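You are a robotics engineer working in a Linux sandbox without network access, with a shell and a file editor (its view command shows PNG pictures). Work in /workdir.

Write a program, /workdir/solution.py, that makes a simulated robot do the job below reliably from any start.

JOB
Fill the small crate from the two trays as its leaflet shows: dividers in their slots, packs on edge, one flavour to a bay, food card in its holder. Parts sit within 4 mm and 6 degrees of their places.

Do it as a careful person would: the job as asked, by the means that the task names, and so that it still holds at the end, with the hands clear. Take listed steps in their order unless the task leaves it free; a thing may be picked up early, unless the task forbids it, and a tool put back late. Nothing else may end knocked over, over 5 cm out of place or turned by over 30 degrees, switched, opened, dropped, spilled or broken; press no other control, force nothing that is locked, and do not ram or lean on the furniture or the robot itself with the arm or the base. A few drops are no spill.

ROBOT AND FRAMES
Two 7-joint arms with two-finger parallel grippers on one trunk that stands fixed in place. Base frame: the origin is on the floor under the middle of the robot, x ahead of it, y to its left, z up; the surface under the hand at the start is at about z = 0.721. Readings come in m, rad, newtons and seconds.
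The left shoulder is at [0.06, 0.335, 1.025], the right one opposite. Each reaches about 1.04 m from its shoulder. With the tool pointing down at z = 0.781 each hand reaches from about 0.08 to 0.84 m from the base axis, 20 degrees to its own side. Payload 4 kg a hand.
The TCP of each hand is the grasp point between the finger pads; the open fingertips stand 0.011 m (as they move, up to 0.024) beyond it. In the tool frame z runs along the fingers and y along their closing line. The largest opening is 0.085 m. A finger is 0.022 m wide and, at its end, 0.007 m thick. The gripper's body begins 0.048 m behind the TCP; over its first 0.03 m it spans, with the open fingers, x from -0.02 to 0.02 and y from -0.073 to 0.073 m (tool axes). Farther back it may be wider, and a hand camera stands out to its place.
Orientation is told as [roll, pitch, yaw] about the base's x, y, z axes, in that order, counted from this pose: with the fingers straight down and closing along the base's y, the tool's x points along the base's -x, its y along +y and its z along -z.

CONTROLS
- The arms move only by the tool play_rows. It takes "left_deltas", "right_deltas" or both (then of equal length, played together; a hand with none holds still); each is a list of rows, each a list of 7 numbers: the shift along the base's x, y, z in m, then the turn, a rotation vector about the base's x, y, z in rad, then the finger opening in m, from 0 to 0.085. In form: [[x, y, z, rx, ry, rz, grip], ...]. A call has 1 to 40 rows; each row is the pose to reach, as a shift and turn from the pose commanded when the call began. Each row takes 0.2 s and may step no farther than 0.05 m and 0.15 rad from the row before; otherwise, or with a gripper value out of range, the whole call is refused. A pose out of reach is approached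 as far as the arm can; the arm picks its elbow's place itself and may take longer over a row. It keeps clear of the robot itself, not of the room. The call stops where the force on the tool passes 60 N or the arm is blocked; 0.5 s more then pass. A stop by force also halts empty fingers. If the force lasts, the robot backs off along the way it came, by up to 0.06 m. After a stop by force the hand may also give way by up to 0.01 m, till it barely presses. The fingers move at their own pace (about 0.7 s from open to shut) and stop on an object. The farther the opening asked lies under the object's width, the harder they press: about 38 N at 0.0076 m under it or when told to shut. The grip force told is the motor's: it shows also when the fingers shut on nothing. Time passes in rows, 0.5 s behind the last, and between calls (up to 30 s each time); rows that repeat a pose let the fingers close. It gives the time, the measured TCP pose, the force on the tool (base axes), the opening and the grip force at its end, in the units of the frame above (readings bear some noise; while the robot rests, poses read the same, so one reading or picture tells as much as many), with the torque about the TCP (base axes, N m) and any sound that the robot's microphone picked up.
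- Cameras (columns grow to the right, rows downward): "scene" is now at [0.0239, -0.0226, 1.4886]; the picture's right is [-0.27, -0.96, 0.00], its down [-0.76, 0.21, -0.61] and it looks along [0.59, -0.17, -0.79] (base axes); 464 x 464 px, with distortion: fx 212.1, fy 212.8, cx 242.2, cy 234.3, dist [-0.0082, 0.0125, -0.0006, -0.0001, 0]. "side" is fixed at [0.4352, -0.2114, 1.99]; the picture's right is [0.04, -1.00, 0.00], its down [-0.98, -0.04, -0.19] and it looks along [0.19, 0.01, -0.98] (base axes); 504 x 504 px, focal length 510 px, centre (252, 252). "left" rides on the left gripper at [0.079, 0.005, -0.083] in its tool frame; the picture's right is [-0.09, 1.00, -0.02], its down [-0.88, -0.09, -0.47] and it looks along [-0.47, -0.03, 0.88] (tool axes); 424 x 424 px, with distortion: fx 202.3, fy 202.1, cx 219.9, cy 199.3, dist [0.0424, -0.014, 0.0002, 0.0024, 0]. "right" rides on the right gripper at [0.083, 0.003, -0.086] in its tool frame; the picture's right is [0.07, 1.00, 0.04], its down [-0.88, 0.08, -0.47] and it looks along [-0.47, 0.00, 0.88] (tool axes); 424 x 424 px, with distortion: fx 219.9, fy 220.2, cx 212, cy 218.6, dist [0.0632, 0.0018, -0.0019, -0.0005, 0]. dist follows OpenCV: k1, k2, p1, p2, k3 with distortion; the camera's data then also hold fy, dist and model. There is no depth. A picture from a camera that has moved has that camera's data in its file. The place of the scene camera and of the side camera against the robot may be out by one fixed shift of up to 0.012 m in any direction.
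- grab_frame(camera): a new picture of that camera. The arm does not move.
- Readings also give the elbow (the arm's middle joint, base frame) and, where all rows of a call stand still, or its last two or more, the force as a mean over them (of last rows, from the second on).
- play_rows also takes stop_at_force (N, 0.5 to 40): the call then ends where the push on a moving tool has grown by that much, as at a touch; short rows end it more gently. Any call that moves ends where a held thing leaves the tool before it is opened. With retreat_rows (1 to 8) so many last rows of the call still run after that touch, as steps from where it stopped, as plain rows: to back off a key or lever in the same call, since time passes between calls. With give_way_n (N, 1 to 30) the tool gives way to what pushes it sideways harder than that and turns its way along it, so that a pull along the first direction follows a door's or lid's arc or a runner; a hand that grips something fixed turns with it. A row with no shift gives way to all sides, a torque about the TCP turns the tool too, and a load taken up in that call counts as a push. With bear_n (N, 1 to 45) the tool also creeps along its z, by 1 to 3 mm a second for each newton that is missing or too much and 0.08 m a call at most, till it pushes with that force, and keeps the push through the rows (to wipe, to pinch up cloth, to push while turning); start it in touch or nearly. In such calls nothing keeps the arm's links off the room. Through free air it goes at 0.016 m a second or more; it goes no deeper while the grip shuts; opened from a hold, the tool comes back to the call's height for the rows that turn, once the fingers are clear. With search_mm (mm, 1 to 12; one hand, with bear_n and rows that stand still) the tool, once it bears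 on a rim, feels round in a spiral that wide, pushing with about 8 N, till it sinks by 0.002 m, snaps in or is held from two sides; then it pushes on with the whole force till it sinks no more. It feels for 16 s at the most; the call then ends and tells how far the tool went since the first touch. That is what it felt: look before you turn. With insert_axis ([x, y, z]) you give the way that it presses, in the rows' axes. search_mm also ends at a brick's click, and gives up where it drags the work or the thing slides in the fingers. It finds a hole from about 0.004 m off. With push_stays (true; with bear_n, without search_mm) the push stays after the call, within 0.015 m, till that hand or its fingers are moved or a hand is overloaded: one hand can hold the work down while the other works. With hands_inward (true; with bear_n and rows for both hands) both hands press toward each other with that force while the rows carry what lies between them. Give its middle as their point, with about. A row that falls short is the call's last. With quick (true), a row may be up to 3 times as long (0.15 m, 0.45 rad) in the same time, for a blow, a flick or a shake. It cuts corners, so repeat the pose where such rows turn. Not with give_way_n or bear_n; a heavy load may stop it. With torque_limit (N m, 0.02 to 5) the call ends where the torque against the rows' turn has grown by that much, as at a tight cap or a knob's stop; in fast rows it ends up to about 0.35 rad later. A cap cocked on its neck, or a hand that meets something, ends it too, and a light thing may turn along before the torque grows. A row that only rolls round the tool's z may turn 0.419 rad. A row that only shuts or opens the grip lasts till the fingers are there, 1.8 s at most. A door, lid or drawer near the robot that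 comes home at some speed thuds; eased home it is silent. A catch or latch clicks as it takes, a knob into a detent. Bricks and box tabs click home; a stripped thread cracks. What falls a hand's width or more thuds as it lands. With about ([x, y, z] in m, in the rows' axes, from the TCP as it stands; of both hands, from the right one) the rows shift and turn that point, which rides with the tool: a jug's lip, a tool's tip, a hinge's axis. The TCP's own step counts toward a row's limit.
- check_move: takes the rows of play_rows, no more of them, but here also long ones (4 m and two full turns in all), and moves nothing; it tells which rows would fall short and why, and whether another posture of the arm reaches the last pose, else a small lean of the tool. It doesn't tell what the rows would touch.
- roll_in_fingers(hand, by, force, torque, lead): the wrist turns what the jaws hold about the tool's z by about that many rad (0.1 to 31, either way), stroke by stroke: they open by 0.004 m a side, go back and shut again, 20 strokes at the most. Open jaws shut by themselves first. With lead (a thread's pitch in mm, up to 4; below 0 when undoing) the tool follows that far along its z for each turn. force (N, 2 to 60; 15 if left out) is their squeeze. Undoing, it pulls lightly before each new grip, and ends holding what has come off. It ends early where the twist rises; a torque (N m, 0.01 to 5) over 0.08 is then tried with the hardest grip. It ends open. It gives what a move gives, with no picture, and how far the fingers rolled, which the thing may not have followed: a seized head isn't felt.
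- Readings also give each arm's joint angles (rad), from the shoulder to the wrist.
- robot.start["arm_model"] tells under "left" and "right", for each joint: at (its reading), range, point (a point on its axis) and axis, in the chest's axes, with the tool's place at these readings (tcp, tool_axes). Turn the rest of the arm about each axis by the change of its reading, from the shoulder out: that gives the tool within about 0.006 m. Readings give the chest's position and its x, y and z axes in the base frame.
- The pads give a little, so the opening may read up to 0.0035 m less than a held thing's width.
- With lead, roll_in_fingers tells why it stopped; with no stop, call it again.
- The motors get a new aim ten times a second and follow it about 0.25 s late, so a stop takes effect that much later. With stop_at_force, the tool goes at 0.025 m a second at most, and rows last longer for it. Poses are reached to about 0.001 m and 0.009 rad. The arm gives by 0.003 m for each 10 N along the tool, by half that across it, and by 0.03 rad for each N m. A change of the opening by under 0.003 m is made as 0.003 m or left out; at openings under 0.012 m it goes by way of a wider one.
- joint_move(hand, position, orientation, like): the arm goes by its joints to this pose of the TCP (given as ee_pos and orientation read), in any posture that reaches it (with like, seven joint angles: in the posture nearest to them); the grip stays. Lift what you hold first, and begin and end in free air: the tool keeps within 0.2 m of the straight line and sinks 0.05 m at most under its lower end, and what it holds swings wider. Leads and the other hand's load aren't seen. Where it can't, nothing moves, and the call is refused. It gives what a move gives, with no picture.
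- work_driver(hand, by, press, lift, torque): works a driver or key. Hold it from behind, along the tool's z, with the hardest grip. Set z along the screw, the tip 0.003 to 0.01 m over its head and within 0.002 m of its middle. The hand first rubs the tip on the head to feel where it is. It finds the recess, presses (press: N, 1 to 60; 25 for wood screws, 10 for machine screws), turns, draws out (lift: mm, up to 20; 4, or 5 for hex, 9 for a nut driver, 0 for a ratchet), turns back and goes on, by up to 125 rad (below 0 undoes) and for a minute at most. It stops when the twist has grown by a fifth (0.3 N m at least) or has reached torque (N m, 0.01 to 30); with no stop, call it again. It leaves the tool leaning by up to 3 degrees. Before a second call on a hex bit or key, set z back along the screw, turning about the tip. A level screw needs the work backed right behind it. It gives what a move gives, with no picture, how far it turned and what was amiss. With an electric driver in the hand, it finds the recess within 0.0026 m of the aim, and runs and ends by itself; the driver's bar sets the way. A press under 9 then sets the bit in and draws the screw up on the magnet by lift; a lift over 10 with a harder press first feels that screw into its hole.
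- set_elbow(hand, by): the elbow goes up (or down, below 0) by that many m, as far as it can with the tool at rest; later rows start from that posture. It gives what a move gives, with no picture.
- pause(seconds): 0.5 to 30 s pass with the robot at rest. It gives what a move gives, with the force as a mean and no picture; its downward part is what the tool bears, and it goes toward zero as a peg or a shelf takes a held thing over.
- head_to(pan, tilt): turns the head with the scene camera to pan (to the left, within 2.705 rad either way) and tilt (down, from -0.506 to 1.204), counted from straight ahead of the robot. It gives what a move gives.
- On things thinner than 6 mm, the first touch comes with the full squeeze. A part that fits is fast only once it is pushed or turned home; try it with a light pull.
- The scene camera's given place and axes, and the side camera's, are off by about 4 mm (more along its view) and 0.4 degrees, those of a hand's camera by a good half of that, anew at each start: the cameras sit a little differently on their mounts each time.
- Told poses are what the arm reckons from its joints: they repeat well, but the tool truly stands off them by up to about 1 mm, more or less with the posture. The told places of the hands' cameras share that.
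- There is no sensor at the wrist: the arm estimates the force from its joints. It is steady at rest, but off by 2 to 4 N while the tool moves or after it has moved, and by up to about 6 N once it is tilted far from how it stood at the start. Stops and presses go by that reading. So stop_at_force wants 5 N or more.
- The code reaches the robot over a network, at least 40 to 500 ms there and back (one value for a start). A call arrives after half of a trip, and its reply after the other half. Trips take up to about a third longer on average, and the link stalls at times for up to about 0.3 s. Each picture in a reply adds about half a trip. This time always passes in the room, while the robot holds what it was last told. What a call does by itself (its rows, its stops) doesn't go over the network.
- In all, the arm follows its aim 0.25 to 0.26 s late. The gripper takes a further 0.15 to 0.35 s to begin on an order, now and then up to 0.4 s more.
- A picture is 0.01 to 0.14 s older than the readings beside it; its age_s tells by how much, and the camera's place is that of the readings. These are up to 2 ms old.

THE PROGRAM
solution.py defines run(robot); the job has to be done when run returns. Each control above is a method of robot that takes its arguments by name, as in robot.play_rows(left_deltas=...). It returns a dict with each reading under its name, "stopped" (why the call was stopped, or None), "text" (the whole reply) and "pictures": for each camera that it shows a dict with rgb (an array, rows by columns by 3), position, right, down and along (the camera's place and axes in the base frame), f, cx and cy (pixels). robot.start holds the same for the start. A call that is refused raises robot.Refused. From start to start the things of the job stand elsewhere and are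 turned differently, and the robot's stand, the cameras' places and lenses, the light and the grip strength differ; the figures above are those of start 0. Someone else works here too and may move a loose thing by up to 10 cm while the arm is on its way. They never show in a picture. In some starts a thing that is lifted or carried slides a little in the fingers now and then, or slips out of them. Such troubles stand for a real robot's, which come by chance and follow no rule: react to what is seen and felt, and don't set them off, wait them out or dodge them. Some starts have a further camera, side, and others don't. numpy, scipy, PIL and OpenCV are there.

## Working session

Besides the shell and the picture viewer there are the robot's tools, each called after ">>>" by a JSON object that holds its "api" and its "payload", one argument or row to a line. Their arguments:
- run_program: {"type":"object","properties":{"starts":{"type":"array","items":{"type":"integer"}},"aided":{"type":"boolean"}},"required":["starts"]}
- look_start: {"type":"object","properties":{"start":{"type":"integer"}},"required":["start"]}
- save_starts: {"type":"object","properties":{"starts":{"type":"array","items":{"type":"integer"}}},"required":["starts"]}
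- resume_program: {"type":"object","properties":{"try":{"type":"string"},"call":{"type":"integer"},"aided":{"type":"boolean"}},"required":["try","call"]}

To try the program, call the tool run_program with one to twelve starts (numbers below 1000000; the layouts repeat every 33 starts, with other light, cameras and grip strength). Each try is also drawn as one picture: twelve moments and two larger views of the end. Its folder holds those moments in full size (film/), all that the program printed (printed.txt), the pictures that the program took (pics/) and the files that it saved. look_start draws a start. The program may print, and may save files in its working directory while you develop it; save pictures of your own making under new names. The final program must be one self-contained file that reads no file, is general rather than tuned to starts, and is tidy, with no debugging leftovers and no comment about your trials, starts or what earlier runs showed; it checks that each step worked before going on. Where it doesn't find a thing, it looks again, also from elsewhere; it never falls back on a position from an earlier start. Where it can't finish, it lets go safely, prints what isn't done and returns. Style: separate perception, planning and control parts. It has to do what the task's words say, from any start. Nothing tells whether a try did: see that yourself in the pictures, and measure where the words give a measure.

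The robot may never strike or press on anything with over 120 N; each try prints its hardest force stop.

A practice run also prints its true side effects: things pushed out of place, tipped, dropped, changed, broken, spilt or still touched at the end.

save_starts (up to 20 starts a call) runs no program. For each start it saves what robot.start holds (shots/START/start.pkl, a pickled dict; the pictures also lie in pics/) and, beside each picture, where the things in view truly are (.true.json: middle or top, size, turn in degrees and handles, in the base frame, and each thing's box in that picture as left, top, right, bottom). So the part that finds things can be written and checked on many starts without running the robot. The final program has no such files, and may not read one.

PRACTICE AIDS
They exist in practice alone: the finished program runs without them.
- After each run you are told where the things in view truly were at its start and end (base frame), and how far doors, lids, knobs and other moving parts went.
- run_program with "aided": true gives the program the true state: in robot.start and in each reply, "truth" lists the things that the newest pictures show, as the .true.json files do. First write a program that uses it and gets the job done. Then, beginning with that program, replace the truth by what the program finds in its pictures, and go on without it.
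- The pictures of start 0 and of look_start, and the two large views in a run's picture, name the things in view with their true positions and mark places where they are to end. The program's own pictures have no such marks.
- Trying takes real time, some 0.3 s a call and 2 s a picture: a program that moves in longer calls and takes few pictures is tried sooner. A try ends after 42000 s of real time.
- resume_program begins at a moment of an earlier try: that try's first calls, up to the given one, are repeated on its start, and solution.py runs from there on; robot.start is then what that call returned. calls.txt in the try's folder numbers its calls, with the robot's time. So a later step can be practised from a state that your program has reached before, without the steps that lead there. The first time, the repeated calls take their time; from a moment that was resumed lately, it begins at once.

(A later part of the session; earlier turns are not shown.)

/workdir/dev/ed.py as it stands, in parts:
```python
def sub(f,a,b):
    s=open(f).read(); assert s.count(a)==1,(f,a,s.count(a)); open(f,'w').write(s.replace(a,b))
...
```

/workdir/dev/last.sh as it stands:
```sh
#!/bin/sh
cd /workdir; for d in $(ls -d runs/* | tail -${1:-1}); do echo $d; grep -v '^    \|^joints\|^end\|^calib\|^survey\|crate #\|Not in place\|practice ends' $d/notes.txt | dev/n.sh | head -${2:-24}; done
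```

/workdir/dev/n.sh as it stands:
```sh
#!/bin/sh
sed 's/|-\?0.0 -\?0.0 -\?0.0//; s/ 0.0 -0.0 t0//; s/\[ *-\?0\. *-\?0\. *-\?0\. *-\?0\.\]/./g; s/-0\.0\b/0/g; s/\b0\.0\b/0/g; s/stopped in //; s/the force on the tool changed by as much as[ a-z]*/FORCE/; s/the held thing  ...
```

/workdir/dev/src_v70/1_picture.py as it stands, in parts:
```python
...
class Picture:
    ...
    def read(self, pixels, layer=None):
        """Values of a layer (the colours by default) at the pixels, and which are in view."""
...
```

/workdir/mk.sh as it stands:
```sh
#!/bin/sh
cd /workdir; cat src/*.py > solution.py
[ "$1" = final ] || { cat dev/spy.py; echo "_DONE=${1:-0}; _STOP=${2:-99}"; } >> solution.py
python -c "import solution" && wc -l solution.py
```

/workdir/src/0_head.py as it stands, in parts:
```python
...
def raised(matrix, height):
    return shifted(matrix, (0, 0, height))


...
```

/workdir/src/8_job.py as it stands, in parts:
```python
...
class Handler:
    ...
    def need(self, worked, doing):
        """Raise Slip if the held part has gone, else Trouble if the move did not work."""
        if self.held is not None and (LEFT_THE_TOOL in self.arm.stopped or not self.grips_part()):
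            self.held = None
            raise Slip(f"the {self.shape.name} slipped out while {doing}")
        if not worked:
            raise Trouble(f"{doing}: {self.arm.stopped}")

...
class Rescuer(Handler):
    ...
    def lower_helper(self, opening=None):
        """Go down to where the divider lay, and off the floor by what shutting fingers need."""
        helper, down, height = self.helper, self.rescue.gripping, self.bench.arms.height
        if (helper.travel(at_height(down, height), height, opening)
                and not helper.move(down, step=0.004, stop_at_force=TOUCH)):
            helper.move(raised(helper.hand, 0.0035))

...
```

>>> {"api": "resume_program", "payload": {
  "try": "071_start900",
  "call": 85,
  "aided": true
}}

```text
start 900: the program ran to its end; ended at 395 s after 72 calls; force stops 0; side effects: none; picture: runs/081_start900/film.png
truly, at the start (base frame, m): small blue crate middle [0.678, -0.008, 0.773], turned -86.0 degrees; card divider middle [0.515, 0.089, 0.76], turned -86.0 degrees; card divider middle [0.529, -0.126, 0.76], turned 94.0 degrees; card divider middle [0.486, 0.087, 0.76], turned -86.0 degrees; card divider middle [0.5, -0.128, 0.76], turned 94.0 degrees; food card middle [0.464, -0.022, 0.764], turned -86.0 degrees; vanilla tray pack middle [0.457, 0.323, 0.771], turned -86.0 degrees; strawberry tray pack middle [0.497, 0.326, 0.771], turned -86.0 degrees; pandan tray pack middle [0.537, 0.328, 0.771], turned -86.0 degrees; chocolate tray pack middle [0.577, 0.331, 0.771], turned -86.0 degrees; strawberry tray pack middle [0.617, 0.333, 0.771], turned -86.0 degrees; orange tray pack middle [0.657, 0.336, 0.771], turned -86.0 degrees; vanilla tray pack middle [0.739, -0.339, 0.771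], turned -83.0 degrees; pandan tray pack middle [0.659, -0.349, 0.771], turned -83.0 degrees; chocolate tray pack middle [0.697, 0.338, 0.771], turned -87.0 degrees; pandan tray pack middle [0.54, -0.362, 0.771], turned -85.0 degrees
truly, at the end (base frame, m): small blue crate middle [0.676, -0.006, 0.773], turned -86.0 degrees; card divider middle [0.515, 0.089, 0.76], turned -86.0 degrees; card divider middle [0.683, -0.046, 0.758], turned 4.0 degrees; card divider middle [0.672, 0.11, 0.758], turned -176.0 degrees; card divider middle [0.678, 0.032, 0.758], turned 4.0 degrees; food card middle [0.464, -0.022, 0.764], turned -86.0 degrees; vanilla tray pack middle [0.457, 0.323, 0.771], turned -86.0 degrees; strawberry tray pack middle [0.497, 0.326, 0.771], turned -86.0 degrees; pandan tray pack middle [0.537, 0.328, 0.771], turned -86.0 degrees; chocolate tray pack middle [0.577, 0.331, 0.771], turned -86.0 degrees; strawberry tray pack middle [0.617, 0.333, 0.771], turned -86.0 degrees; orange tray pack middle [0.657, 0.336, 0.771], turned -86.0 degrees; vanilla tray pack middle [0.739, -0.339, 0.771], turned -83.0 degrees; pandan tray pack middle [0.659, -0.349, 0.771], turned -83.0 degrees; chocolate tray pack middle [0.697, 0.338, 0.771], turned -87.0 degrees; pandan tray pack middle [0.54, -0.362, 0.771], turned -85.0 degrees
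Stopped: practice ends
Not in place: divider 4, strawberry pack 1, strawberry pack 2, strawberry pack 3, pandan pack 1, pandan pack 2
```

>>> {"api": "resume_program", "payload": {
  "try": "071_start907",
  "call": 85,
  "aided": true
}}

```text
start 907: the program ran to its end; ended at 362 s after 64 calls; force stops 0; side effects: none; picture: runs/082_start907/film.png
truly, at the start (base frame, m): small blue crate middle [0.686, -0.085, 0.775], turned -97.0 degrees; card divider middle [0.553, 0.066, 0.762], turned -96.0 degrees; card divider middle [0.53, -0.148, 0.762], turned 84.0 degrees; card divider middle [0.524, 0.069, 0.762], turned -96.0 degrees; card divider middle [0.501, -0.145, 0.762], turned 84.0 degrees; food card middle [0.484, -0.035, 0.766], turned 84.0 degrees; vanilla tray pack middle [0.546, 0.346, 0.773], turned -103.0 degrees; strawberry tray pack middle [0.585, 0.337, 0.773], turned -103.0 degrees; pandan tray pack middle [0.624, 0.328, 0.773], turned -103.0 degrees; chocolate tray pack middle [0.663, 0.318, 0.773], turned -103.0 degrees; strawberry tray pack middle [0.702, 0.309, 0.773], turned -103.0 degrees; orange tray pack middle [0.741, 0.3, 0.773], turned -103.0 degrees; vanilla tray pack middle [0.78, 0.292, 0.773], turned 77.0 degrees; pandan tray pack middle [0.819, 0.281, 0.773], turned 77.0 degrees; chocolate tray pack middle [0.451, -0.384, 0.773], turned 74.0 degrees; pandan tray pack middle [0.528, -0.406, 0.773], turned 74.0 degrees
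truly, at the end (base frame, m): small blue crate middle [0.688, -0.086, 0.775], turned -97.0 degrees; card divider middle [0.551, 0.067, 0.762], turned -96.0 degrees; card divider middle [0.697, -0.047, 0.76], turned -7.0 degrees; card divider middle [0.689, -0.125, 0.76], turned 173.0 degrees; card divider middle [0.707, 0.03, 0.76], turned -7.0 degrees; food card middle [0.483, -0.035, 0.766], turned 84.0 degrees; vanilla tray pack middle [0.546, 0.346, 0.773], turned -103.0 degrees; strawberry tray pack middle [0.585, 0.337, 0.773], turned -103.0 degrees; pandan tray pack middle [0.624, 0.328, 0.773], turned -103.0 degrees; chocolate tray pack middle [0.663, 0.318, 0.773], turned -103.0 degrees; strawberry tray pack middle [0.702, 0.309, 0.773], turned -103.0 degrees; orange tray pack middle [0.741, 0.3, 0.773], turned -103.0 degrees; vanilla tray pack middle [0.78, 0.292, 0.773], turned 77.0 degrees; pandan tray pack middle [0.819, 0.281, 0.773], turned 77.0 degrees; chocolate tray pack middle [0.451, -0.384, 0.773], turned 74.0 degrees; pandan tray pack middle [0.528, -0.406, 0.773], turned 74.0 degrees
Stopped: practice ends
Not in place: divider 4, strawberry pack 1, strawberry pack 2, strawberry pack 3, pandan pack 1, pandan pack 2
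```

```bash
cd /workdir && ./mk.sh 0 1
```

```text
1916 solution.py
```

>>> {"api": "resume_program", "payload": {
  "try": "071_start901",
  "call": 54,
  "aided": true
}}

```text
start 901: the program ran to its end; ended at 327 s after 73 calls; force stops 0; side effects: none; picture: runs/083_start901/film.png
truly, at the start (base frame, m): small blue crate middle [0.727, -0.092, 0.777], turned -91.0 degrees; card divider middle [0.553, 0.029, 0.764], turned -90.0 degrees; card divider middle [0.555, -0.187, 0.764], turned 90.0 degrees; card divider middle [0.524, 0.028, 0.764], turned -90.0 degrees; card divider middle [0.526, -0.188, 0.764], turned 90.0 degrees; food card middle [0.496, -0.08, 0.768], turned 90.0 degrees; vanilla tray pack middle [0.512, 0.258, 0.775], turned -89.0 degrees; strawberry tray pack middle [0.552, 0.259, 0.775], turned -89.0 degrees; pandan tray pack middle [0.592, 0.259, 0.775], turned -89.0 degrees; chocolate tray pack middle [0.632, 0.259, 0.775], turned -89.0 degrees; strawberry tray pack middle [0.672, 0.26, 0.775], turned -89.0 degrees; orange tray pack middle [0.712, 0.26, 0.775], turned -89.0 degrees; vanilla tray pack middle [0.752, 0.261, 0.775], turned 91.0 degrees; pandan tray pack middle [0.792, 0.261, 0.775], turned 91.0 degrees; chocolate tray pack middle [0.513, -0.448, 0.775], turned 95.0 degrees; pandan tray pack middle [0.553, -0.445, 0.775], turned 95.0 degrees
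truly, at the end (base frame, m): small blue crate middle [0.727, -0.092, 0.777], turned -91.0 degrees; card divider middle [0.553, 0.029, 0.764], turned -90.0 degrees; card divider middle [0.555, -0.187, 0.764], turned 90.0 degrees; card divider middle [0.734, 0.024, 0.762], turned 178.0 degrees; card divider middle [0.526, -0.188, 0.764], turned 90.0 degrees; food card middle [0.496, -0.08, 0.768], turned 90.0 degrees; vanilla tray pack middle [0.512, 0.258, 0.775], turned -89.0 degrees; strawberry tray pack middle [0.552, 0.259, 0.775], turned -89.0 degrees; pandan tray pack middle [0.592, 0.259, 0.775], turned -89.0 degrees; chocolate tray pack middle [0.632, 0.259, 0.775], turned -89.0 degrees; strawberry tray pack middle [0.672, 0.26, 0.775], turned -89.0 degrees; orange tray pack middle [0.712, 0.26, 0.775], turned -89.0 degrees; vanilla tray pack middle [0.752, 0.261, 0.775], turned 91.0 degrees; pandan tray pack middle [0.792, 0.261, 0.775], turned 91.0 degrees; chocolate tray pack middle [0.513, -0.448, 0.775], turned 95.0 degrees; pandan tray pack middle [0.553, -0.445, 0.775], turned 95.0 degrees
Stopped: practice ends
Not in place: divider 2, divider 3, divider 4, strawberry pack 1, strawberry pack 2, strawberry pack 3, pandan
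```

>>> {"api": "resume_program", "payload": {
  "try": "071_start909",
  "call": 54,
  "aided": true
}}

```text
start 909: the program ran to its end; ended at 298 s after 65 calls; force stops 0; side effects: none; picture: runs/084_start909/film.png
truly, at the start (base frame, m): small blue crate middle [0.657, -0.039, 0.775], turned -88.0 degrees; card divider middle [0.477, 0.058, 0.762], turned -87.0 degrees; card divider middle [0.49, -0.157, 0.762], turned 93.0 degrees; card divider middle [0.448, 0.056, 0.762], turned -87.0 degrees; card divider middle [0.461, -0.159, 0.762], turned 93.0 degrees; food card middle [0.426, -0.053, 0.766], turned 93.0 degrees; vanilla tray pack middle [0.412, 0.295, 0.773], turned -82.0 degrees; strawberry tray pack middle [0.452, 0.3, 0.773], turned -82.0 degrees; pandan tray pack middle [0.491, 0.306, 0.773], turned -82.0 degrees; chocolate tray pack middle [0.531, 0.311, 0.773], turned -82.0 degrees; strawberry tray pack middle [0.571, 0.317, 0.773], turned -82.0 degrees; orange tray pack middle [0.61, 0.322, 0.773], turned -82.0 degrees; vanilla tray pack middle [0.611, -0.385, 0.773], turned -89.0 degrees; pandan tray pack middle [0.731, -0.385, 0.773], turned -89.0 degrees; chocolate tray pack middle [0.531, -0.385, 0.773], turned -90.0 degrees; pandan tray pack middle [0.571, -0.385, 0.773], turned 90.0 degrees
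truly, at the end (base frame, m): small blue crate middle [0.657, -0.039, 0.775], turned -88.0 degrees; card divider middle [0.476, 0.058, 0.762], turned -86.0 degrees; card divider middle [0.49, -0.157, 0.762], turned 94.0 degrees; card divider middle [0.658, 0.079, 0.76], turned 2.0 degrees; card divider middle [0.461, -0.159, 0.762], turned 94.0 degrees; food card middle [0.425, -0.053, 0.766], turned 94.0 degrees; vanilla tray pack middle [0.412, 0.295, 0.773], turned -82.0 degrees; strawberry tray pack middle [0.452, 0.3, 0.773], turned -82.0 degrees; pandan tray pack middle [0.491, 0.306, 0.773], turned -82.0 degrees; chocolate tray pack middle [0.531, 0.311, 0.773], turned -82.0 degrees; strawberry tray pack middle [0.571, 0.317, 0.773], turned -82.0 degrees; orange tray pack middle [0.61, 0.322, 0.773], turned -82.0 degrees; vanilla tray pack middle [0.611, -0.385, 0.773], turned -89.0 degrees; pandan tray pack middle [0.731, -0.385, 0.773], turned -89.0 degrees; chocolate tray pack middle [0.531, -0.385, 0.773], turned -90.0 degrees; pandan tray pack middle [0.571, -0.385, 0.773], turned 90.0 degrees
Stopped: practice ends
Not in place: divider 2, divider 3, divider 4, strawberry pack 1, strawberry pack 2, strawberry pack 3, pandan
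```

```bash
cd /workdir && ./mk.sh 3 4
```

```text
1916 solution.py
```

>>> {"api": "resume_program", "payload": {
  "try": "071_start905",
  "call": 100,
  "aided": true
}}

```text
start 905: the program ran to its end; ended at 1222 s after 412 calls; force stops 0; side effects: none; picture: runs/085_start905/film.png
truly, at the start (base frame, m): small blue crate middle [0.736, 0.001, 0.771], turned -80.0 degrees; card divider middle [0.554, 0.09, 0.758], turned -84.0 degrees; card divider middle [0.577, -0.124, 0.758], turned 96.0 degrees; card divider middle [0.525, 0.087, 0.758], turned -84.0 degrees; card divider middle [0.549, -0.127, 0.758], turned 96.0 degrees; food card middle [0.508, -0.023, 0.762], turned 96.0 degrees; vanilla tray pack middle [0.467, 0.402, 0.769], turned -86.0 degrees; strawberry tray pack middle [0.506, 0.405, 0.769], turned -86.0 degrees; pandan tray pack middle [0.546, 0.408, 0.769], turned -86.0 degrees; chocolate tray pack middle [0.586, 0.411, 0.769], turned -86.0 degrees; strawberry tray pack middle [0.626, 0.414, 0.769], turned -86.0 degrees; orange tray pack middle [0.666, 0.417, 0.769], turned -86.0 degrees; vanilla tray pack middle [0.615, -0.354, 0.769], turned -81.0 degrees; pandan tray pack middle [0.694, -0.342, 0.769], turned -81.0 degrees; chocolate tray pack middle [0.773, -0.33, 0.769], turned 99.0 degrees; pandan tray pack middle [0.654, -0.348, 0.769], turned 99.0 degrees
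truly, at the end (base frame, m): small blue crate middle [0.735, -0.003, 0.771], turned -82.0 degrees; card divider middle [0.734, 0.037, 0.756], turned -172.0 degrees; card divider middle [0.756, -0.118, 0.756], turned 8.0 degrees; card divider middle [0.723, 0.114, 0.756], turned -172.0 degrees; card divider middle [0.746, -0.04, 0.756], turned 8.0 degrees; food card middle [0.508, -0.023, 0.762], turned 96.0 degrees; vanilla tray pack middle [0.467, 0.402, 0.769], turned -86.0 degrees; strawberry tray pack middle [0.506, 0.405, 0.769], turned -86.0 degrees; pandan tray pack middle [0.546, 0.408, 0.769], turned -86.0 degrees; chocolate tray pack middle [0.586, 0.411, 0.769], turned -86.0 degrees; strawberry tray pack middle [0.626, 0.414, 0.769], turned -86.0 degrees; orange tray pack middle [0.666, 0.417, 0.769], turned -86.0 degrees; vanilla tray pack middle [0.615, -0.354, 0.769], turned -81.0 degrees; pandan tray pack middle [0.694, -0.342, 0.769], turned -81.0 degrees; chocolate tray pack middle [0.773, -0.33, 0.769], turned 99.0 degrees; pandan tray pack middle [0.654, -0.348, 0.769], turned 99.0 degrees
divider 4: the fallen divider did not come up in the fingers
divider 4: the fallen divider did not come up in the fingers
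divider 4: the fallen divider did not come up in the fingers
divider 4: the fallen divider did not come up in the fingers
divider 4: the fallen divider did not come up in the fingers
Stopped: practice ends
Not in place: strawberry pack 1, strawberry pack 2, strawberry pack 3, pandan pack 1, pandan pack 2, pandan pa
```

```bash
cd /workdir && dev/last.sh 6 14 | grep -v "helper True"
```

```text
runs/080_start849
T call 49 t 388.2 divider left lean 20 ahead 20 . . [-18. -18.] > [ 0. -39.]
RESCUE right -33.9 -65.5 -11.9|33.7 1.6 1.7 out -40.0 10.2 148.2|0 43.4 0 cost 0.45
 ! 51 right t 401.2 row 39 (right hand): FORCE[] [1.7, 0.2, 1.6] tip [-33. -67. 19.]
 held #23 -0.5 0 0 w 4.0 f 26 TRUE card 0.2 -0.1 -3.1|0.2 0.2 0 t0
 locate #24 divider 3 0 -0.5 0|-0.6 0 0 TRUE card 1.4 0.3 0|0.9
runs/081_start900
T call 49 t 323.4 divider left lean 10 ahead 20 . . [-14. -11.] > [ -0. -39.]
RESCUE right -28.8 -45.8 0.6|29.0 12.7 -0.3 out -30.0 11.2 141.4|0 32.3 0 cost 0.27
 held #23 -1.0 0 0 w 4.1 f 18 TRUE card 0.1 0.2 -1.3|0.3 0.1 -0.2 t1
 locate #24 divider 3 0 0 0 TRUE card 0.8 -0.3 0.6|0.4
runs/082_start907
T call 48 t 319.0 divider right lean 10 . . [ 2. -36.] > [ 0. -39.]
 locate #22 0 -0.5 0 TRUE card -0.2 -0.7 -2.0|0.2 0.2 0.2 t0
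 held #23 -2.0 0 0 w 4.0 f 27 TRUE card -0.7 -0.4 -2.3|0.3 0.3 0 t0
 ! 60 right t 352.7 row 19 (right hand): FORCE[] [-2.8, 0, 2.2] tip [ -2. -39. 78.]
 locate #24 divider 3 0 0 0 TRUE card 1.5 -0.3 1.4|0
runs/083_start901
T call 48 t 242.1 divider right lean 20 ahead 40 . . [-16. 77.] > [ -0. 117.]
RESCUE left -16.3 113.7 -8.2|-32.9 -0.1 5.5 out -20.0 -9.9 149.0|0 -44.9 5.0 cost 0.55
 held #23 -1.2 0 0 w 3.9 f 18 TRUE card -1.9 -0.7 -0.9|-0.5 0 0 t1
 locate #24 divider 1 0 0 0|-0.6 0 0 TRUE card -0.7 -0.8 0.7|0.1
runs/084_start909
T call 49 t 257.6 divider left lean 10 . . [ 4. 115.] > [ -0. 117.]
 locate #22 0 -0.5 0 TRUE card -3.2 1.0 -3.3|-0.3 0.6 4.7 t5
 held #23 -1.8 0 0 w 4.0 f 40 TRUE card -0.6 1.1 -3.1|0 -0.3 0.1 t1
 locate #24 divider 1 0 0 0 TRUE card 1.1 1.3 -0.1|-0.1
runs/085_start905
T call 49 t 354.8 divider left lean 40 ahead 50 . . [ 13. -145.] > [ 0. -117.]
RESCUE right -23.7 -140.5 -1.3|28.5 -14.6 0.7 out -130.0 18.9 147.9|0 59.6 0 cost 0.95
 ! 51 right t 367.3 row 37 (right hand): FORCE[] [0.7, -1.0, 1.5] tip [ -26. -135. 30.]
 ! 53 right t 371.0 row 4 (right hand): the held thing left the tool; the commanded [] [-0.5, 1.2, 2.5] tip [ -26. -134. 36.]
 helper False w 56.4 f 2 -22.7 -138.8 13.1|28.5 -14.0 0.5
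 helper False w 56.4 f 2 -22.7 -138.8 13.1|28.5 -14.0 0.5
PRINT divider 4: the fallen divider did not come up in the fingers
 locate #33 divider 4 NONE
 locate #34 divider 4 NONE
 locate #35 divider 4 NONE
 locate #36 divider 4 NONE
 locate #37 divider 4 NONE
T call 115 t 504.2 divider left lean 40 ahead 50 . . [ 14. -144.] > [ -0. -117.]
RESCUE right -25.2 -136.0 -5.3|30.2 -8.6 0.4 out -130.0 15.0 147.9|0 53.6 0 cost 0.95
```

```bash
cd /workdir && dev/last.sh 1 200 | grep "RESCUE\|!\|helper\|held" | uniq | cut -c1-110 | tail -22
```

```text
 helper True w 62.1 f 18 -25.0 -135.1 5.5|30.3 -8.4 0.3
 ! 121 right t 529.8 row 4 (right hand): the held thing left the tool; the commanded [] [-0.1, 1.1, -1.2] tip 
 helper False w 54.7 f 0 -24.7 -135.2 42.1|30.4 -8.6 0.3
RESCUE right -23.0 -135.0 -4.4|30.5 -8.2 -0.7 out -130.0 14.8 148.0|0 53.2 0 cost 0.95
 ! 186 right t 684.9 row 37 (right hand): FORCE[] [1.3, 0.1, 2.4] tip [ -25. -132. 25.]
 helper True w 61.6 f 18 -24.4 -134.2 4.7|30.4 -7.2 -0.3
 ! 189 right t 690.7 row 8 (right hand): the held thing left the tool; the commanded [] [1.4, 0.9, 0.2] tip [ 
 helper False w 57.5 f 0 -24.7 -134.6 86.0|30.6 -7.2 -0.3
RESCUE right -23.3 -135.8 -4.6|30.6 -9.4 -0.5 out -130.0 15.5 147.9|0 54.4 0 cost 0.95
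 ! 254 right t 844.2 row 37 (right hand): FORCE[] [0.9, 0.1, 1.0] tip [ -24. -132. 27.]
 ! 256 right t 847.6 row 2 (right hand): the held thing left the tool; the commanded [] [-0.1, 1.3, 1.1] tip [
 helper False w 53.1 f 0 -20.7 -135.9 11.7|30.6 -8.5 0.2
RESCUE right -23.8 -134.9 -3.5|29.9 -10.0 0.6 out -130.0 15.9 147.9|0 55.0 0 cost 0.95
 ! 321 right t 1000.7 row 37 (right hand): FORCE[] [0, 0.2, 1.3] tip [ -26. -132. 27.]
 helper True w 51.3 f 8 -22.1 -136.6 13.3|30.2 -9.2 0.8
 ! 324 right t 1005.6 row 3 (right hand): the held thing left the tool; the commanded [] [0.2, 0.6, -0.8] tip 
 helper False w 57.5 f 0 -24.6 -135.1 28.0|30.3 -9.3 0.5
RESCUE right -23.6 -134.7 -3.7|29.9 -11.1 0.1 out -80.0 16.6 147.8|0 56.1 0 cost 0.95
 ! 389 right t 1158.2 row 37 (right hand): FORCE[] [1.0, 0.2, 0.8] tip [ -26. -131. 28.]
 helper True w 61.6 f 17 -23.8 -133.6 7.5|29.9 -10.9 0
 helper True w 61.6 f 17 -80.1 16.4 147.4|-0.5 56.2 -0.5
 held #153 -1.5 0 0 w 3.9 f 20 TRUE card -1.7 -1.5 -0.8|0.2 0.1 -0.1 t180
```

```bash
cd /workdir && python - <<'E'
exec(open('dev/ed.py').read())
f='src/8_job.py'
sub(f,'raised(helper.hand, 0.0035)','raised(helper.hand, 0.0015)')
sub(f,'"""Go down to where the divider lay, and off the floor by what shutting fingers need."""','"""Go down to where the divider lay; ease off the floor, as shutting fingers lengthen."""')
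E
python dev/lint.py; ./mk.sh 3 4
```

```text
once: ['run']
1916 solution.py
```

>>> {"api": "resume_program", "payload": {
  "try": "071_start905",
  "call": 100,
  "aided": true
}}

```text
start 905: the program ran to its end; ended at 1352 s after 479 calls; force stops 0; side effects: none; picture: runs/086_start905/film.png
truly, at the start (base frame, m): small blue crate middle [0.736, 0.001, 0.771], turned -80.0 degrees; card divider middle [0.554, 0.09, 0.758], turned -84.0 degrees; card divider middle [0.577, -0.124, 0.758], turned 96.0 degrees; card divider middle [0.525, 0.087, 0.758], turned -84.0 degrees; card divider middle [0.549, -0.127, 0.758], turned 96.0 degrees; food card middle [0.508, -0.023, 0.762], turned 96.0 degrees; vanilla tray pack middle [0.467, 0.402, 0.769], turned -86.0 degrees; strawberry tray pack middle [0.506, 0.405, 0.769], turned -86.0 degrees; pandan tray pack middle [0.546, 0.408, 0.769], turned -86.0 degrees; chocolate tray pack middle [0.586, 0.411, 0.769], turned -86.0 degrees; strawberry tray pack middle [0.626, 0.414, 0.769], turned -86.0 degrees; orange tray pack middle [0.666, 0.417, 0.769], turned -86.0 degrees; vanilla tray pack middle [0.615, -0.354, 0.769], turned -81.0 degrees; pandan tray pack middle [0.694, -0.342, 0.769], turned -81.0 degrees; chocolate tray pack middle [0.773, -0.33, 0.769], turned 99.0 degrees; pandan tray pack middle [0.654, -0.348, 0.769], turned 99.0 degrees
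truly, at the end (base frame, m): small blue crate middle [0.673, 0.111, 0.793], turned -121.0 degrees; card divider middle [0.696, 0.144, 0.779], turned 149.0 degrees; card divider middle [0.617, -0.015, 0.77], turned 2.0 degrees; card divider middle [0.737, 0.211, 0.782], turned 149.0 degrees; card divider middle [0.656, 0.077, 0.776], turned -31.0 degrees; food card middle [0.48, -0.029, 0.762], turned 97.0 degrees; vanilla tray pack middle [0.467, 0.402, 0.769], turned -86.0 degrees; strawberry tray pack middle [0.506, 0.405, 0.769], turned -86.0 degrees; pandan tray pack middle [0.546, 0.408, 0.769], turned -86.0 degrees; chocolate tray pack middle [0.586, 0.411, 0.769], turned -86.0 degrees; strawberry tray pack middle [0.626, 0.414, 0.769], turned -86.0 degrees; orange tray pack middle [0.665, 0.421, 0.769], turned -86.0 degrees; vanilla tray pack middle [0.615, -0.354, 0.769], turned -81.0 degrees; pandan tray pack middle [0.694, -0.342, 0.769], turned -81.0 degrees; chocolate tray pack middle [0.773, -0.33, 0.769], turned 99.0 degrees; pandan tray pack middle [0.654, -0.348, 0.769], turned 99.0 degrees
divider 4: the fallen divider did not come up in the fingers
divider 4: the fallen divider did not come up in the fingers
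divider 4: the fallen divider did not come up in the fingers
divider 4: the fallen divider did not come up in the fingers
divider 4: the fallen divider did not come up in the fingers
divider 4: the fallen divider did not come up in the fingers
Stopped: the hands' cameras do not show the crate's rim
Not in place: divider 4, strawberry pack 1, strawberry pack 2, strawberry pack 3, pandan pack 1, pandan pack 2
```

```bash
cd /workdir && ./mk.sh 2 3
```

```text
1916 solution.py
```

>>> {"api": "resume_program", "payload": {
  "try": "071_start902",
  "call": 85,
  "aided": true
}}

```text
start 902: the program ran to its end; ended at 394 s after 74 calls; force stops 0; side effects: none; picture: runs/087_start902/film.png
truly, at the start (base frame, m): small blue crate middle [0.711, 0.022, 0.771], turned -94.0 degrees; card divider middle [0.544, 0.154, 0.758], turned -92.0 degrees; card divider middle [0.52, -0.061, 0.758], turned 83.0 degrees; card divider middle [0.515, 0.156, 0.758], turned -92.0 degrees; card divider middle [0.489, -0.067, 0.758], turned 84.0 degrees; food card middle [0.481, 0.049, 0.762], turned 88.0 degrees; vanilla tray pack middle [0.511, 0.41, 0.769], turned -86.0 degrees; strawberry tray pack middle [0.551, 0.413, 0.769], turned -86.0 degrees; pandan tray pack middle [0.591, 0.416, 0.769], turned -86.0 degrees; chocolate tray pack middle [0.63, 0.419, 0.769], turned -86.0 degrees; strawberry tray pack middle [0.67, 0.422, 0.769], turned -86.0 degrees; orange tray pack middle [0.71, 0.425, 0.769], turned -86.0 degrees; vanilla tray pack middle [0.75, 0.427, 0.769], turned 94.0 degrees; pandan tray pack middle [0.553, -0.297, 0.769], turned 86.0 degrees; chocolate tray pack middle [0.473, -0.29, 0.769], turned 85.0 degrees; pandan tray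 pack middle [0.513, -0.293, 0.769], turned 85.0 degrees
truly, at the end (base frame, m): small blue crate middle [0.711, 0.022, 0.771], turned -94.0 degrees; card divider middle [0.719, 0.061, 0.756], turned 176.0 degrees; card divider middle [0.52, -0.061, 0.758], turned 83.0 degrees; card divider middle [0.724, 0.139, 0.756], turned 175.0 degrees; card divider middle [0.712, -0.017, 0.756], turned -4.0 degrees; food card middle [0.481, 0.049, 0.762], turned 88.0 degrees; vanilla tray pack middle [0.511, 0.41, 0.769], turned -86.0 degrees; strawberry tray pack middle [0.551, 0.413, 0.769], turned -86.0 degrees; pandan tray pack middle [0.591, 0.416, 0.769], turned -86.0 degrees; chocolate tray pack middle [0.63, 0.419, 0.769], turned -86.0 degrees; strawberry tray pack middle [0.67, 0.422, 0.769], turned -86.0 degrees; orange tray pack middle [0.71, 0.425, 0.769], turned -86.0 degrees; vanilla tray pack middle [0.75, 0.427, 0.769], turned 94.0 degrees; pandan tray pack middle [0.553, -0.297, 0.769], turned 86.0 degrees; chocolate tray pack middle [0.473, -0.29, 0.769], turned 85.0 degrees; pandan tray pack middle [0.513, -0.293, 0.769], turned 85.0 degrees
Stopped: practice ends
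Not in place: divider 4, strawberry pack 1, strawberry pack 2, strawberry pack 3, pandan pack 1, pandan pack 2
```

```bash
cd /workdir && dev/last.sh 2 200 | grep "runs\|RESCUE\|!\|helper\|held" | uniq | cut -c1-110 | tail -22; cp -r src dev/src_v87
```

```text
 helper True w 61.6 f 18 -24.5 -134.0 4.7|31.1 -7.1 0.6
 ! 190 right t 686.3 row 9 (right hand): the held thing left the tool; the commanded [] [0.2, 1.5, 0.1] tip [ 
 helper False w 56.8 f 0 -24.2 -134.4 100.3|31.2 -7.4 0.4
RESCUE right -24.3 -134.9 -4.7|30.4 -7.1 0.1 out -130.0 14.1 148.0|0 52.1 0 cost 0.95
 helper True w 61.6 f 18 -23.0 -133.4 4.4|30.5 -6.5 0.3
 ! 257 right t 845.7 row 6 (right hand): the held thing left the tool; the commanded [] [0.4, 0.2, 1.0] tip [ 
 helper False w 58.0 f 0 -23.8 -135.5 61.5|30.5 -7.0 0.3
RESCUE right -15.2 -130.2 -3.6|30.5 -9.0 -0.7 out -120.0 15.3 147.9|0 54.0 0 cost 1.00
 ! 322 right t 1001.3 row 37 (right hand): FORCE[] [-0.6, 0.5, 1.9] tip [ -17. -127. 27.]
 helper True w 61.6 f 18 -14.4 -127.9 5.6|30.3 -8.0 -0.5
 ! 325 right t 1007.3 row 9 (right hand): the held thing left the tool; the commanded [] [0.2, 0.3, -0.5] tip 
 helper False w 56.8 f 0 -15.4 -130.1 93.5|30.1 -8.1 -0.6
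RESCUE right -15.1 -130.0 8.5|30.3 -8.9 -0.7 out -120.0 15.2 147.9|0 53.9 0 cost 1.00
 helper True w 61.6 f 18 -14.8 -130.3 8.5|30.3 -9.1 -0.6
 ! 393 right t 1175.0 row 6 (right hand): the held thing left the tool; the commanded ['heard: thud'] [-1.2, 0
 helper False w 54.1 f 0 -119.5 15.4 149.2|0.1 53.7 0.4
runs/087_start902
RESCUE right -33.8 -84.2 -10.4|38.1 1.6 0.6 out -40.0 10.2 148.2|0 43.4 0 cost 0.22
 ! 51 right t 332.0 row 39 (right hand): FORCE[] [0.2, 1.0, 4.0] tip [-33. -85. 20.]
 helper True w 62.4 f 18 -31.8 -85.0 -1.2|37.6 0.8 0.6
 helper True w 62.4 f 19 -39.9 9.1 147.6|0.3 43.4 0.4
 held #23 1.0 0 0 w 4.0 f 25 TRUE card 0.7 0.2 0.4|0.2 0 0 t180
```

```bash
cd /workdir && ls && wc -l src/* && cat mk.sh && cat src/8_job.py
```

```text
dev
lm.py
mk.sh
mont.py
pics
runs
shots
solution.py
src
start0
tr.py
up.py
v
  144 src/0_head.py
  237 src/1_picture.py
  300 src/2_parts.py
   64 src/4_reach.py
  257 src/5_plan.py
  184 src/6_control.py
  293 src/7_survey.py
  340 src/8_job.py
 1819 total
#!/bin/sh
cd /workdir; cat src/*.py > solution.py
[ "$1" = final ] || { cat dev/spy.py; echo "_DONE=${1:-0}; _STOP=${2:-99}"; } >> solution.py
python -c "import solution" && wc -l solution.py
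# ======================================================================================
# Control: taking and setting down
# ======================================================================================

Openings = namedtuple("Openings", "astride gripping releasing")
OPENINGS = {DIVIDER: Openings(0.016, [0.0], 0.014), CARD: Openings(0.016, [0.0], 0.014),
            PACK: Openings(0.030, [0.01915, 0.01815, 0.01715], 0.026)}
NARROWEST_ASTRIDE = 0.007
TOUCH, FIRM_TOUCH, SAFE_SQUEEZE = 8, 10, 4
LEFT_THE_TOOL = "left the tool"
SKEW = 18 * DEG
NUDGES = (0.0, 0.0013, -0.0013, 0.0026, -0.0026)


class Handler:
    """Carries out one transfer, checking each step by camera, force and finger opening."""

    def __init__(self, bench, transfer):
        self.bench, self.transfer = bench, transfer
        self.arm = bench.arms.use(transfer.hold.arm)
        self.shape, self.kind = transfer.source.shape, transfer.source.holds
        self.openings = OPENINGS[self.shape]
        self.grasp = in_hand(self.shape, transfer.hold.lean, transfer.hold.ahead)
        self.held = self.origin = None

    def carry_out(self):
        try:
            self.put(self.take())
        except Trouble:
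            self.let_go()
            raise

    def stations(self, top, way):
        return stations(top, self.shape, self.transfer.hold, way, self.bench.crate.frame)

    def over_target(self):
        """The stations at the target, given how the part sits in the fingers."""
        correction = self.grasp @ np.linalg.inv(self.held)
        return Stations(*(hand @ correction for hand in
                          self.stations(self.transfer.target.top, self.transfer.place)))

    def grips_part(self):
        least, most = 0.7 * self.shape.thickness - 0.0004, self.shape.thickness + 0.003
        return self.arm.squeeze > 1.5 and least < self.arm.width < most

    def need(self, worked, doing):
        """Raise Slip if the held part has gone, else Trouble if the move did not work."""
        if self.held is not None and (LEFT_THE_TOOL in self.arm.stopped or not self.grips_part()):
            self.held = None
            raise Slip(f"the {self.shape.name} slipped out while {doing}")
        if not worked:
            raise Trouble(f"{doing}: {self.arm.stopped}")

    def sight_source(self, picture):
        """The part's pose; None unless the picture shows it where it stood."""
        top = self.bench.locate(picture, self.transfer.source)
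        return None if top is None or self.bench.seems_shifted(picture, top, self.shape) else top

    def reach_down(self, at):
        """Bring the fingers astride the part; less wide at a thin one with another close by."""
        others = [spot for spot in self.bench.stock if spot is not self.transfer.source]
        room = max(room_to_open(at.astride, others), NARROWEST_ASTRIDE)
        if self.shape is not PACK and room < self.openings.astride:
            self.openings = self.openings._replace(astride=room)
            self.need(self.arm.open_afresh(room), "narrowing the fingers")
        self.need(self.arm.move(at.above, at.astride, step=0.005, stop_at_force=FIRM_TOUCH),
                  "reaching down")

    def tip(self, hand):
        """Tip a pack with the open fingers; that it swings free between them is no harm."""
        for _ in range(3):
            if self.arm.move(hand, step=0.003, stop_at_force=FIRM_TOUCH):
                return
            self.need(LEFT_THE_TOOL in self.arm.stopped, "tipping a pack")

    def grip(self):
        """Close the fingers, and afresh a little farther where the squeeze is too weak.

        A pack is soft, and fingers that stop short of the opening asked drive on with full force.
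        So its openings lie just over whole millimetres, which the fingers do reach.
        """
        arm, astride = self.arm, self.arm.opening
        for opening in self.openings.gripping:
            if arm.opening != astride:
                arm.set_opening(astride)
            if arm.set_opening(opening) and arm.squeeze > SAFE_SQUEEZE:
                break
        if not self.grips_part():
            raise Trouble(f"the fingers did not close on the {self.shape.name}")

    def take(self):
        """Look at the part, grip it and lift it clear; gives the picture."""
        arm, source, way = self.arm, self.transfer.source, self.transfer.pick
        self.need(arm.travel(self.stations(source.top, way).above, self.bench.arms.height)
                  and arm.open_afresh(self.openings.astride + 0.013 * abs(way.side)),
                  "going to a part")
        picture = arm.look()
        top = self.sight_source(picture)
        if top is None:
            raise Trouble(f"the {self.shape.name} is not to be seen where it stood")
        self.origin = at = self.stations(top, way)
        self.reach_down(at)
        if way.tilt or way.side != way.twist:
            self.tip(at.gripping)
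        self.grip()
        self.held = self.grasp
        self.need(arm.move(at.drawn, at.lifted, step=0.012), "lifting")
        source.holds = None
        return picture

    def sight_target(self, outlook):
        """Carry the part near its target and refit the target's carrier; gives the picture."""
        arm, bench, carrier = self.arm, self.bench, self.transfer.target.carrier
        tried = []
        for _ in range(4):
            hand = self.over_target().lifted
            if not carrier.is_tray:
                hands = sighting_poses(arm.name, hand, outlook, carrier.frame)
                hand = next((hand for hand in hands
                             if all(distance(hand, other) > 0.035 for other in tried)), hand)
            self.need(arm.move(hand), "carrying")
            picture = arm.look()
            beyond = picture.past(self.held, self.shape)
            if carrier.is_tray:
                bench.follow_tray(beyond, carrier)
            if carrier.is_tray or bench.follow_crate(beyond):
                return picture
            tried = [] if bench.regain_crate(beyond) else tried + [hand]
        raise Trouble("the crate's rim is not to be seen")

    def measure_held(self, picture):
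        """See how the part sits in the fingers. A pack keeps its pose unless it has slid."""
        top = picture.hand @ self.held
        if self.shape is PACK:
            score, seen, _ = fit_pack([picture], top, self.kind, IN_THE_FINGERS)
            if score < 0.8 * PLAINLY_SEEN:
                raise Trouble("the pack sits askew in the fingers")
            if distance(seen, top) > 0.003 or np.linalg.norm(turn_between(top, seen)) > 2 * DEG:
                self.held = relative(picture.hand, seen)
        else:
            shifts = span(0.022, 0.00025)
            shift = shifts[strip_end_costs(picture, top, self.shape, shifts).argmin()]
            past_end = apply(top, [(self.shape.length / 2 + shift + 0.002, 0, 0)])
            if abs(shift) > 0.016 or not picture.sample(past_end)[1].all():
                raise Trouble(f"the {self.shape.name} is gripped far off its middle")
            self.held = self.held @ pose((shift, 0, 0))

    def thread_divider(self):
        """Bring the divider's foot under the rim askew, where its ends have room, and square it."""
        arm, target = self.arm, self.transfer.target

        def hand(foot_height, skew):
            top = raised(target.top, foot_height - CRATE_FLOOR)
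            return top @ pose(heading=self.transfer.place.flip + skew) @ np.linalg.inv(self.held)

        over, under = RIM_HEIGHT + CLEARANCE, RIM_HEIGHT - 0.009
        skew = min((SKEW, -SKEW), key=lambda skew: np.linalg.norm(
            wrist_of(hand(over, skew)) - SHOULDERS[arm.name]))
        self.need(arm.move(hand(over, skew)), "carrying")
        self.need(arm.move(hand(under, skew), hand(under, 0), step=0.01, stop_at_force=TOUCH),
                  "bringing a divider in")

    def release_height(self):
        """How far over its rest a pack is let go, so that the fingers clear what stands by."""
        target = self.transfer.target
        if target.wants not in FLAVOURS:
            return 0.002 if self.shape is PACK else 0.0
        by_wall = abs(target.local[1, 3]) > RIM_INNER[1] - BAY_PITCH
        lean = self.transfer.hold.lean
        corner = FINGER_WIDTH / 2 * np.sin(lean) - np.linalg.inv(self.held)[2, 3]
        return corner + 0.002 + by_wall * (RIM_HEIGHT - target.local[2, 3])

    def lower(self, down):
        """Lower the part to its seat; where it lands on an edge, try a little to either side."""
        arm, seat = self.arm, down @ self.held
        slack = 0.007 if self.shape is PACK else self.shape.grip_depth
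        for nudge in NUDGES:
            down = seat @ pose((0, nudge, 0)) @ np.linalg.inv(self.held)
            if nudge:
                clear = raised(arm.hand, 0.007)
                self.need(arm.move(clear, at_height(down, clear[2, 3]), step=0.005), "lowering")
            arm.move(down, step=0.005, stop_at_force=TOUCH)
            self.need(arm.stopped != arm.SHORT, "lowering")
            if self.shape is PACK:
                self.measure_held(arm.look())
            if (arm.hand @ self.held - seat)[2, 3] < slack:
                return
        raise Trouble(f"the {self.shape.name} does not go down into its seat")

    def put(self, outlook):
        """Set the held part into the target and see that it stands there."""
        arm, bench, target = self.arm, self.bench, self.transfer.target
        self.measure_held(self.sight_target(outlook.past(self.held, self.shape)))
        if self.shape is DIVIDER:
            self.thread_divider()
        else:
            self.need(arm.move(self.over_target().lifted), "carrying")
        self.lower(raised(self.over_target().gripping, self.release_height()))
        arm.set_opening(self.openings.releasing if target.wants else self.openings.astride)
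        target.holds, self.held = self.kind, None
        self.need(arm.withdraw(target.top[2, 3] + HOVER + 0.02), "drawing the hand back")
        picture = arm.look()
        if not (bench.inspect(target, [picture]) if target.wants
                else bench.locate(picture, target) is not None):
            target.holds = None
            raise Trouble(f"the {self.shape.name} is not to be seen where it was set down")

    def let_go(self):
        """Set a held part back where it came from, then open the fingers and draw them clear."""
        arm, at = self.arm, self.origin
        if self.held is not None:
            high = raised(at.lifted, 0.03)
            arm.withdraw(high[2, 3])
            arm.move(high if reachable(arm.name, high) else at.lifted)
            arm.move(at.lifted, at.drawn, at.gripping, step=0.005, stop_at_force=FIRM_TOUCH)
        arm.set_opening(max(arm.opening, self.openings.astride))
        arm.withdraw(self.bench.arms.height)


class Rescuer(Handler):
    """Transfers a fallen divider, which the other hand picks up by its edges and holds out."""

    ASTRIDE_EDGES = DIVIDER.height + 0.012

    def __init__(self, bench, rescue):
        super().__init__(bench, rescue.transfer)
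        self.rescue, self.helper = rescue, bench.arms.use(rescue.arm)

    def helper_holds(self):
        return self.helper.squeeze > SAFE_SQUEEZE and self.helper.width > 0.8 * DIVIDER.height

    def lower_helper(self, opening=None):
        """Go down to where the divider lay; ease off the floor, as shutting fingers lengthen."""
        helper, down, height = self.helper, self.rescue.gripping, self.bench.arms.height
        if (helper.travel(at_height(down, height), height, opening)
                and not helper.move(down, step=0.004, stop_at_force=TOUCH)):
            helper.move(raised(helper.hand, 0.0015))

    def take(self):
        helper, source = self.helper, self.transfer.source
        self.lower_helper(self.ASTRIDE_EDGES)
        held = relative(helper.hand, source.top)
        helper.set_opening(DIVIDER.height * abs(held[1, 2]) - 0.004)
        way_out = at_height(helper.aim, self.bench.arms.height), self.rescue.holding_out
        if not (self.helper_holds() and helper.move(*way_out, step=0.012) and self.helper_holds()):
            raise Trouble("the fallen divider did not come up in the fingers")
        source.carrier.frame = right_way_up(helper.hand @ held, DIVIDER)
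        return super().take()

    def sight_source(self, picture):
        """Search farther round, since the divider may have turned between the helper's pads."""
        found = find_strips([picture], self.transfer.source.top, (0, 0.012), 6 * DEG, DIVIDER, 0.25)
        return found[0][1] if found else None

    def grip(self):
        """Take the divider over; from now on trouble leaves it standing askew by its slot."""
        super().grip()
        self.transfer.source.holds = None
        self.origin = self.stations(self.transfer.target.top @ pose(heading=SKEW),
                                    self.transfer.place)
        self.helper.set_opening(self.ASTRIDE_EDGES)
        self.helper.withdraw(self.helper.aim[2, 3] + HOVER)
        self.bench.arms.use(self.arm.name)

    def let_go(self):
        super().let_go()
        if self.helper_holds():
            self.arm.withdraw(self.transfer.source.top[2, 3] + HOVER)
            self.bench.arms.use(self.helper.name)
            self.lower_helper()
        self.helper.set_opening(self.ASTRIDE_EDGES)
        self.helper.withdraw(self.bench.arms.height)


# ======================================================================================
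# The job
# ======================================================================================

ATTEMPTS = 6


def stand_up(bench, fallen, place):
    """Bring a fallen divider into its place, or else stand it where it can be taken as a stray."""
    rescue = RescuePlanner(bench.crate.frame, fallen, place).rescue()
    if rescue is None:
        raise Trouble("the divider has fallen over out of the hands' reach")
    Rescuer(bench, rescue).carry_out()
    bench.strays = [] if place.holds else [rescue.transfer.target]


def fill(bench, place):
    """Plan and carry out the transfers that fill a place, with a stray part if there is one."""
    stands = bench.stands[FLAVOURS.index(place.wants) + 1:] if place.shape is PACK else []
    stock = bench.stock
    if any(stray.holds == place.wants for stray in bench.strays):
        stock = [spot for spot in stock if spot.holds != place.wants or spot in bench.strays]
    route = Planner(bench.crate.frame, bench.divider_offsets).route(place, stock, stands)
    if route is None:
        raise Trouble("no such part is seen within reach")
    for transfer in route:
        Handler(bench, transfer).carry_out()


def fill_crate(bench):
    """Fill the places in the leaflet's order, looking everything over anew after trouble."""
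    bench.survey()
    for place in bench.places:
        for _ in range(ATTEMPTS):
            try:
                if bench.fallen and not place.holds:
                    stand_up(bench, bench.fallen, place)
                if not place.holds:
                    fill(bench, place)
            except Trouble as trouble:
                print(f"{place.name}: {trouble}")
                if not (isinstance(trouble, Slip) and bench.knows_every_part()):
                    bench.survey(doubtful=place)
        if not place.holds:
            raise Trouble(f"{place.name} could not be placed")


def look_over(bench):
    """See that the card and the packs still sit right; the packs now hide the dividers."""
    pictures = []
    for place in reversed(bench.places):
        if place.holds and place.shape is not DIVIDER and not bench.inspect(place, pictures):
            place.holds = None


def run(robot):
    arms = Arms(robot)
    bench = Bench(robot, arms)
    try:
        fill_crate(bench)
        look_over(bench)
    except (Trouble, robot.Refused) as trouble:
        print(f"Stopped: {trouble}")
    arms.park()
    undone = [place.name for place in bench.places if not place.holds]
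    print(f"Not in place: {', '.join(undone)}." if undone else "The crate is filled.")
```

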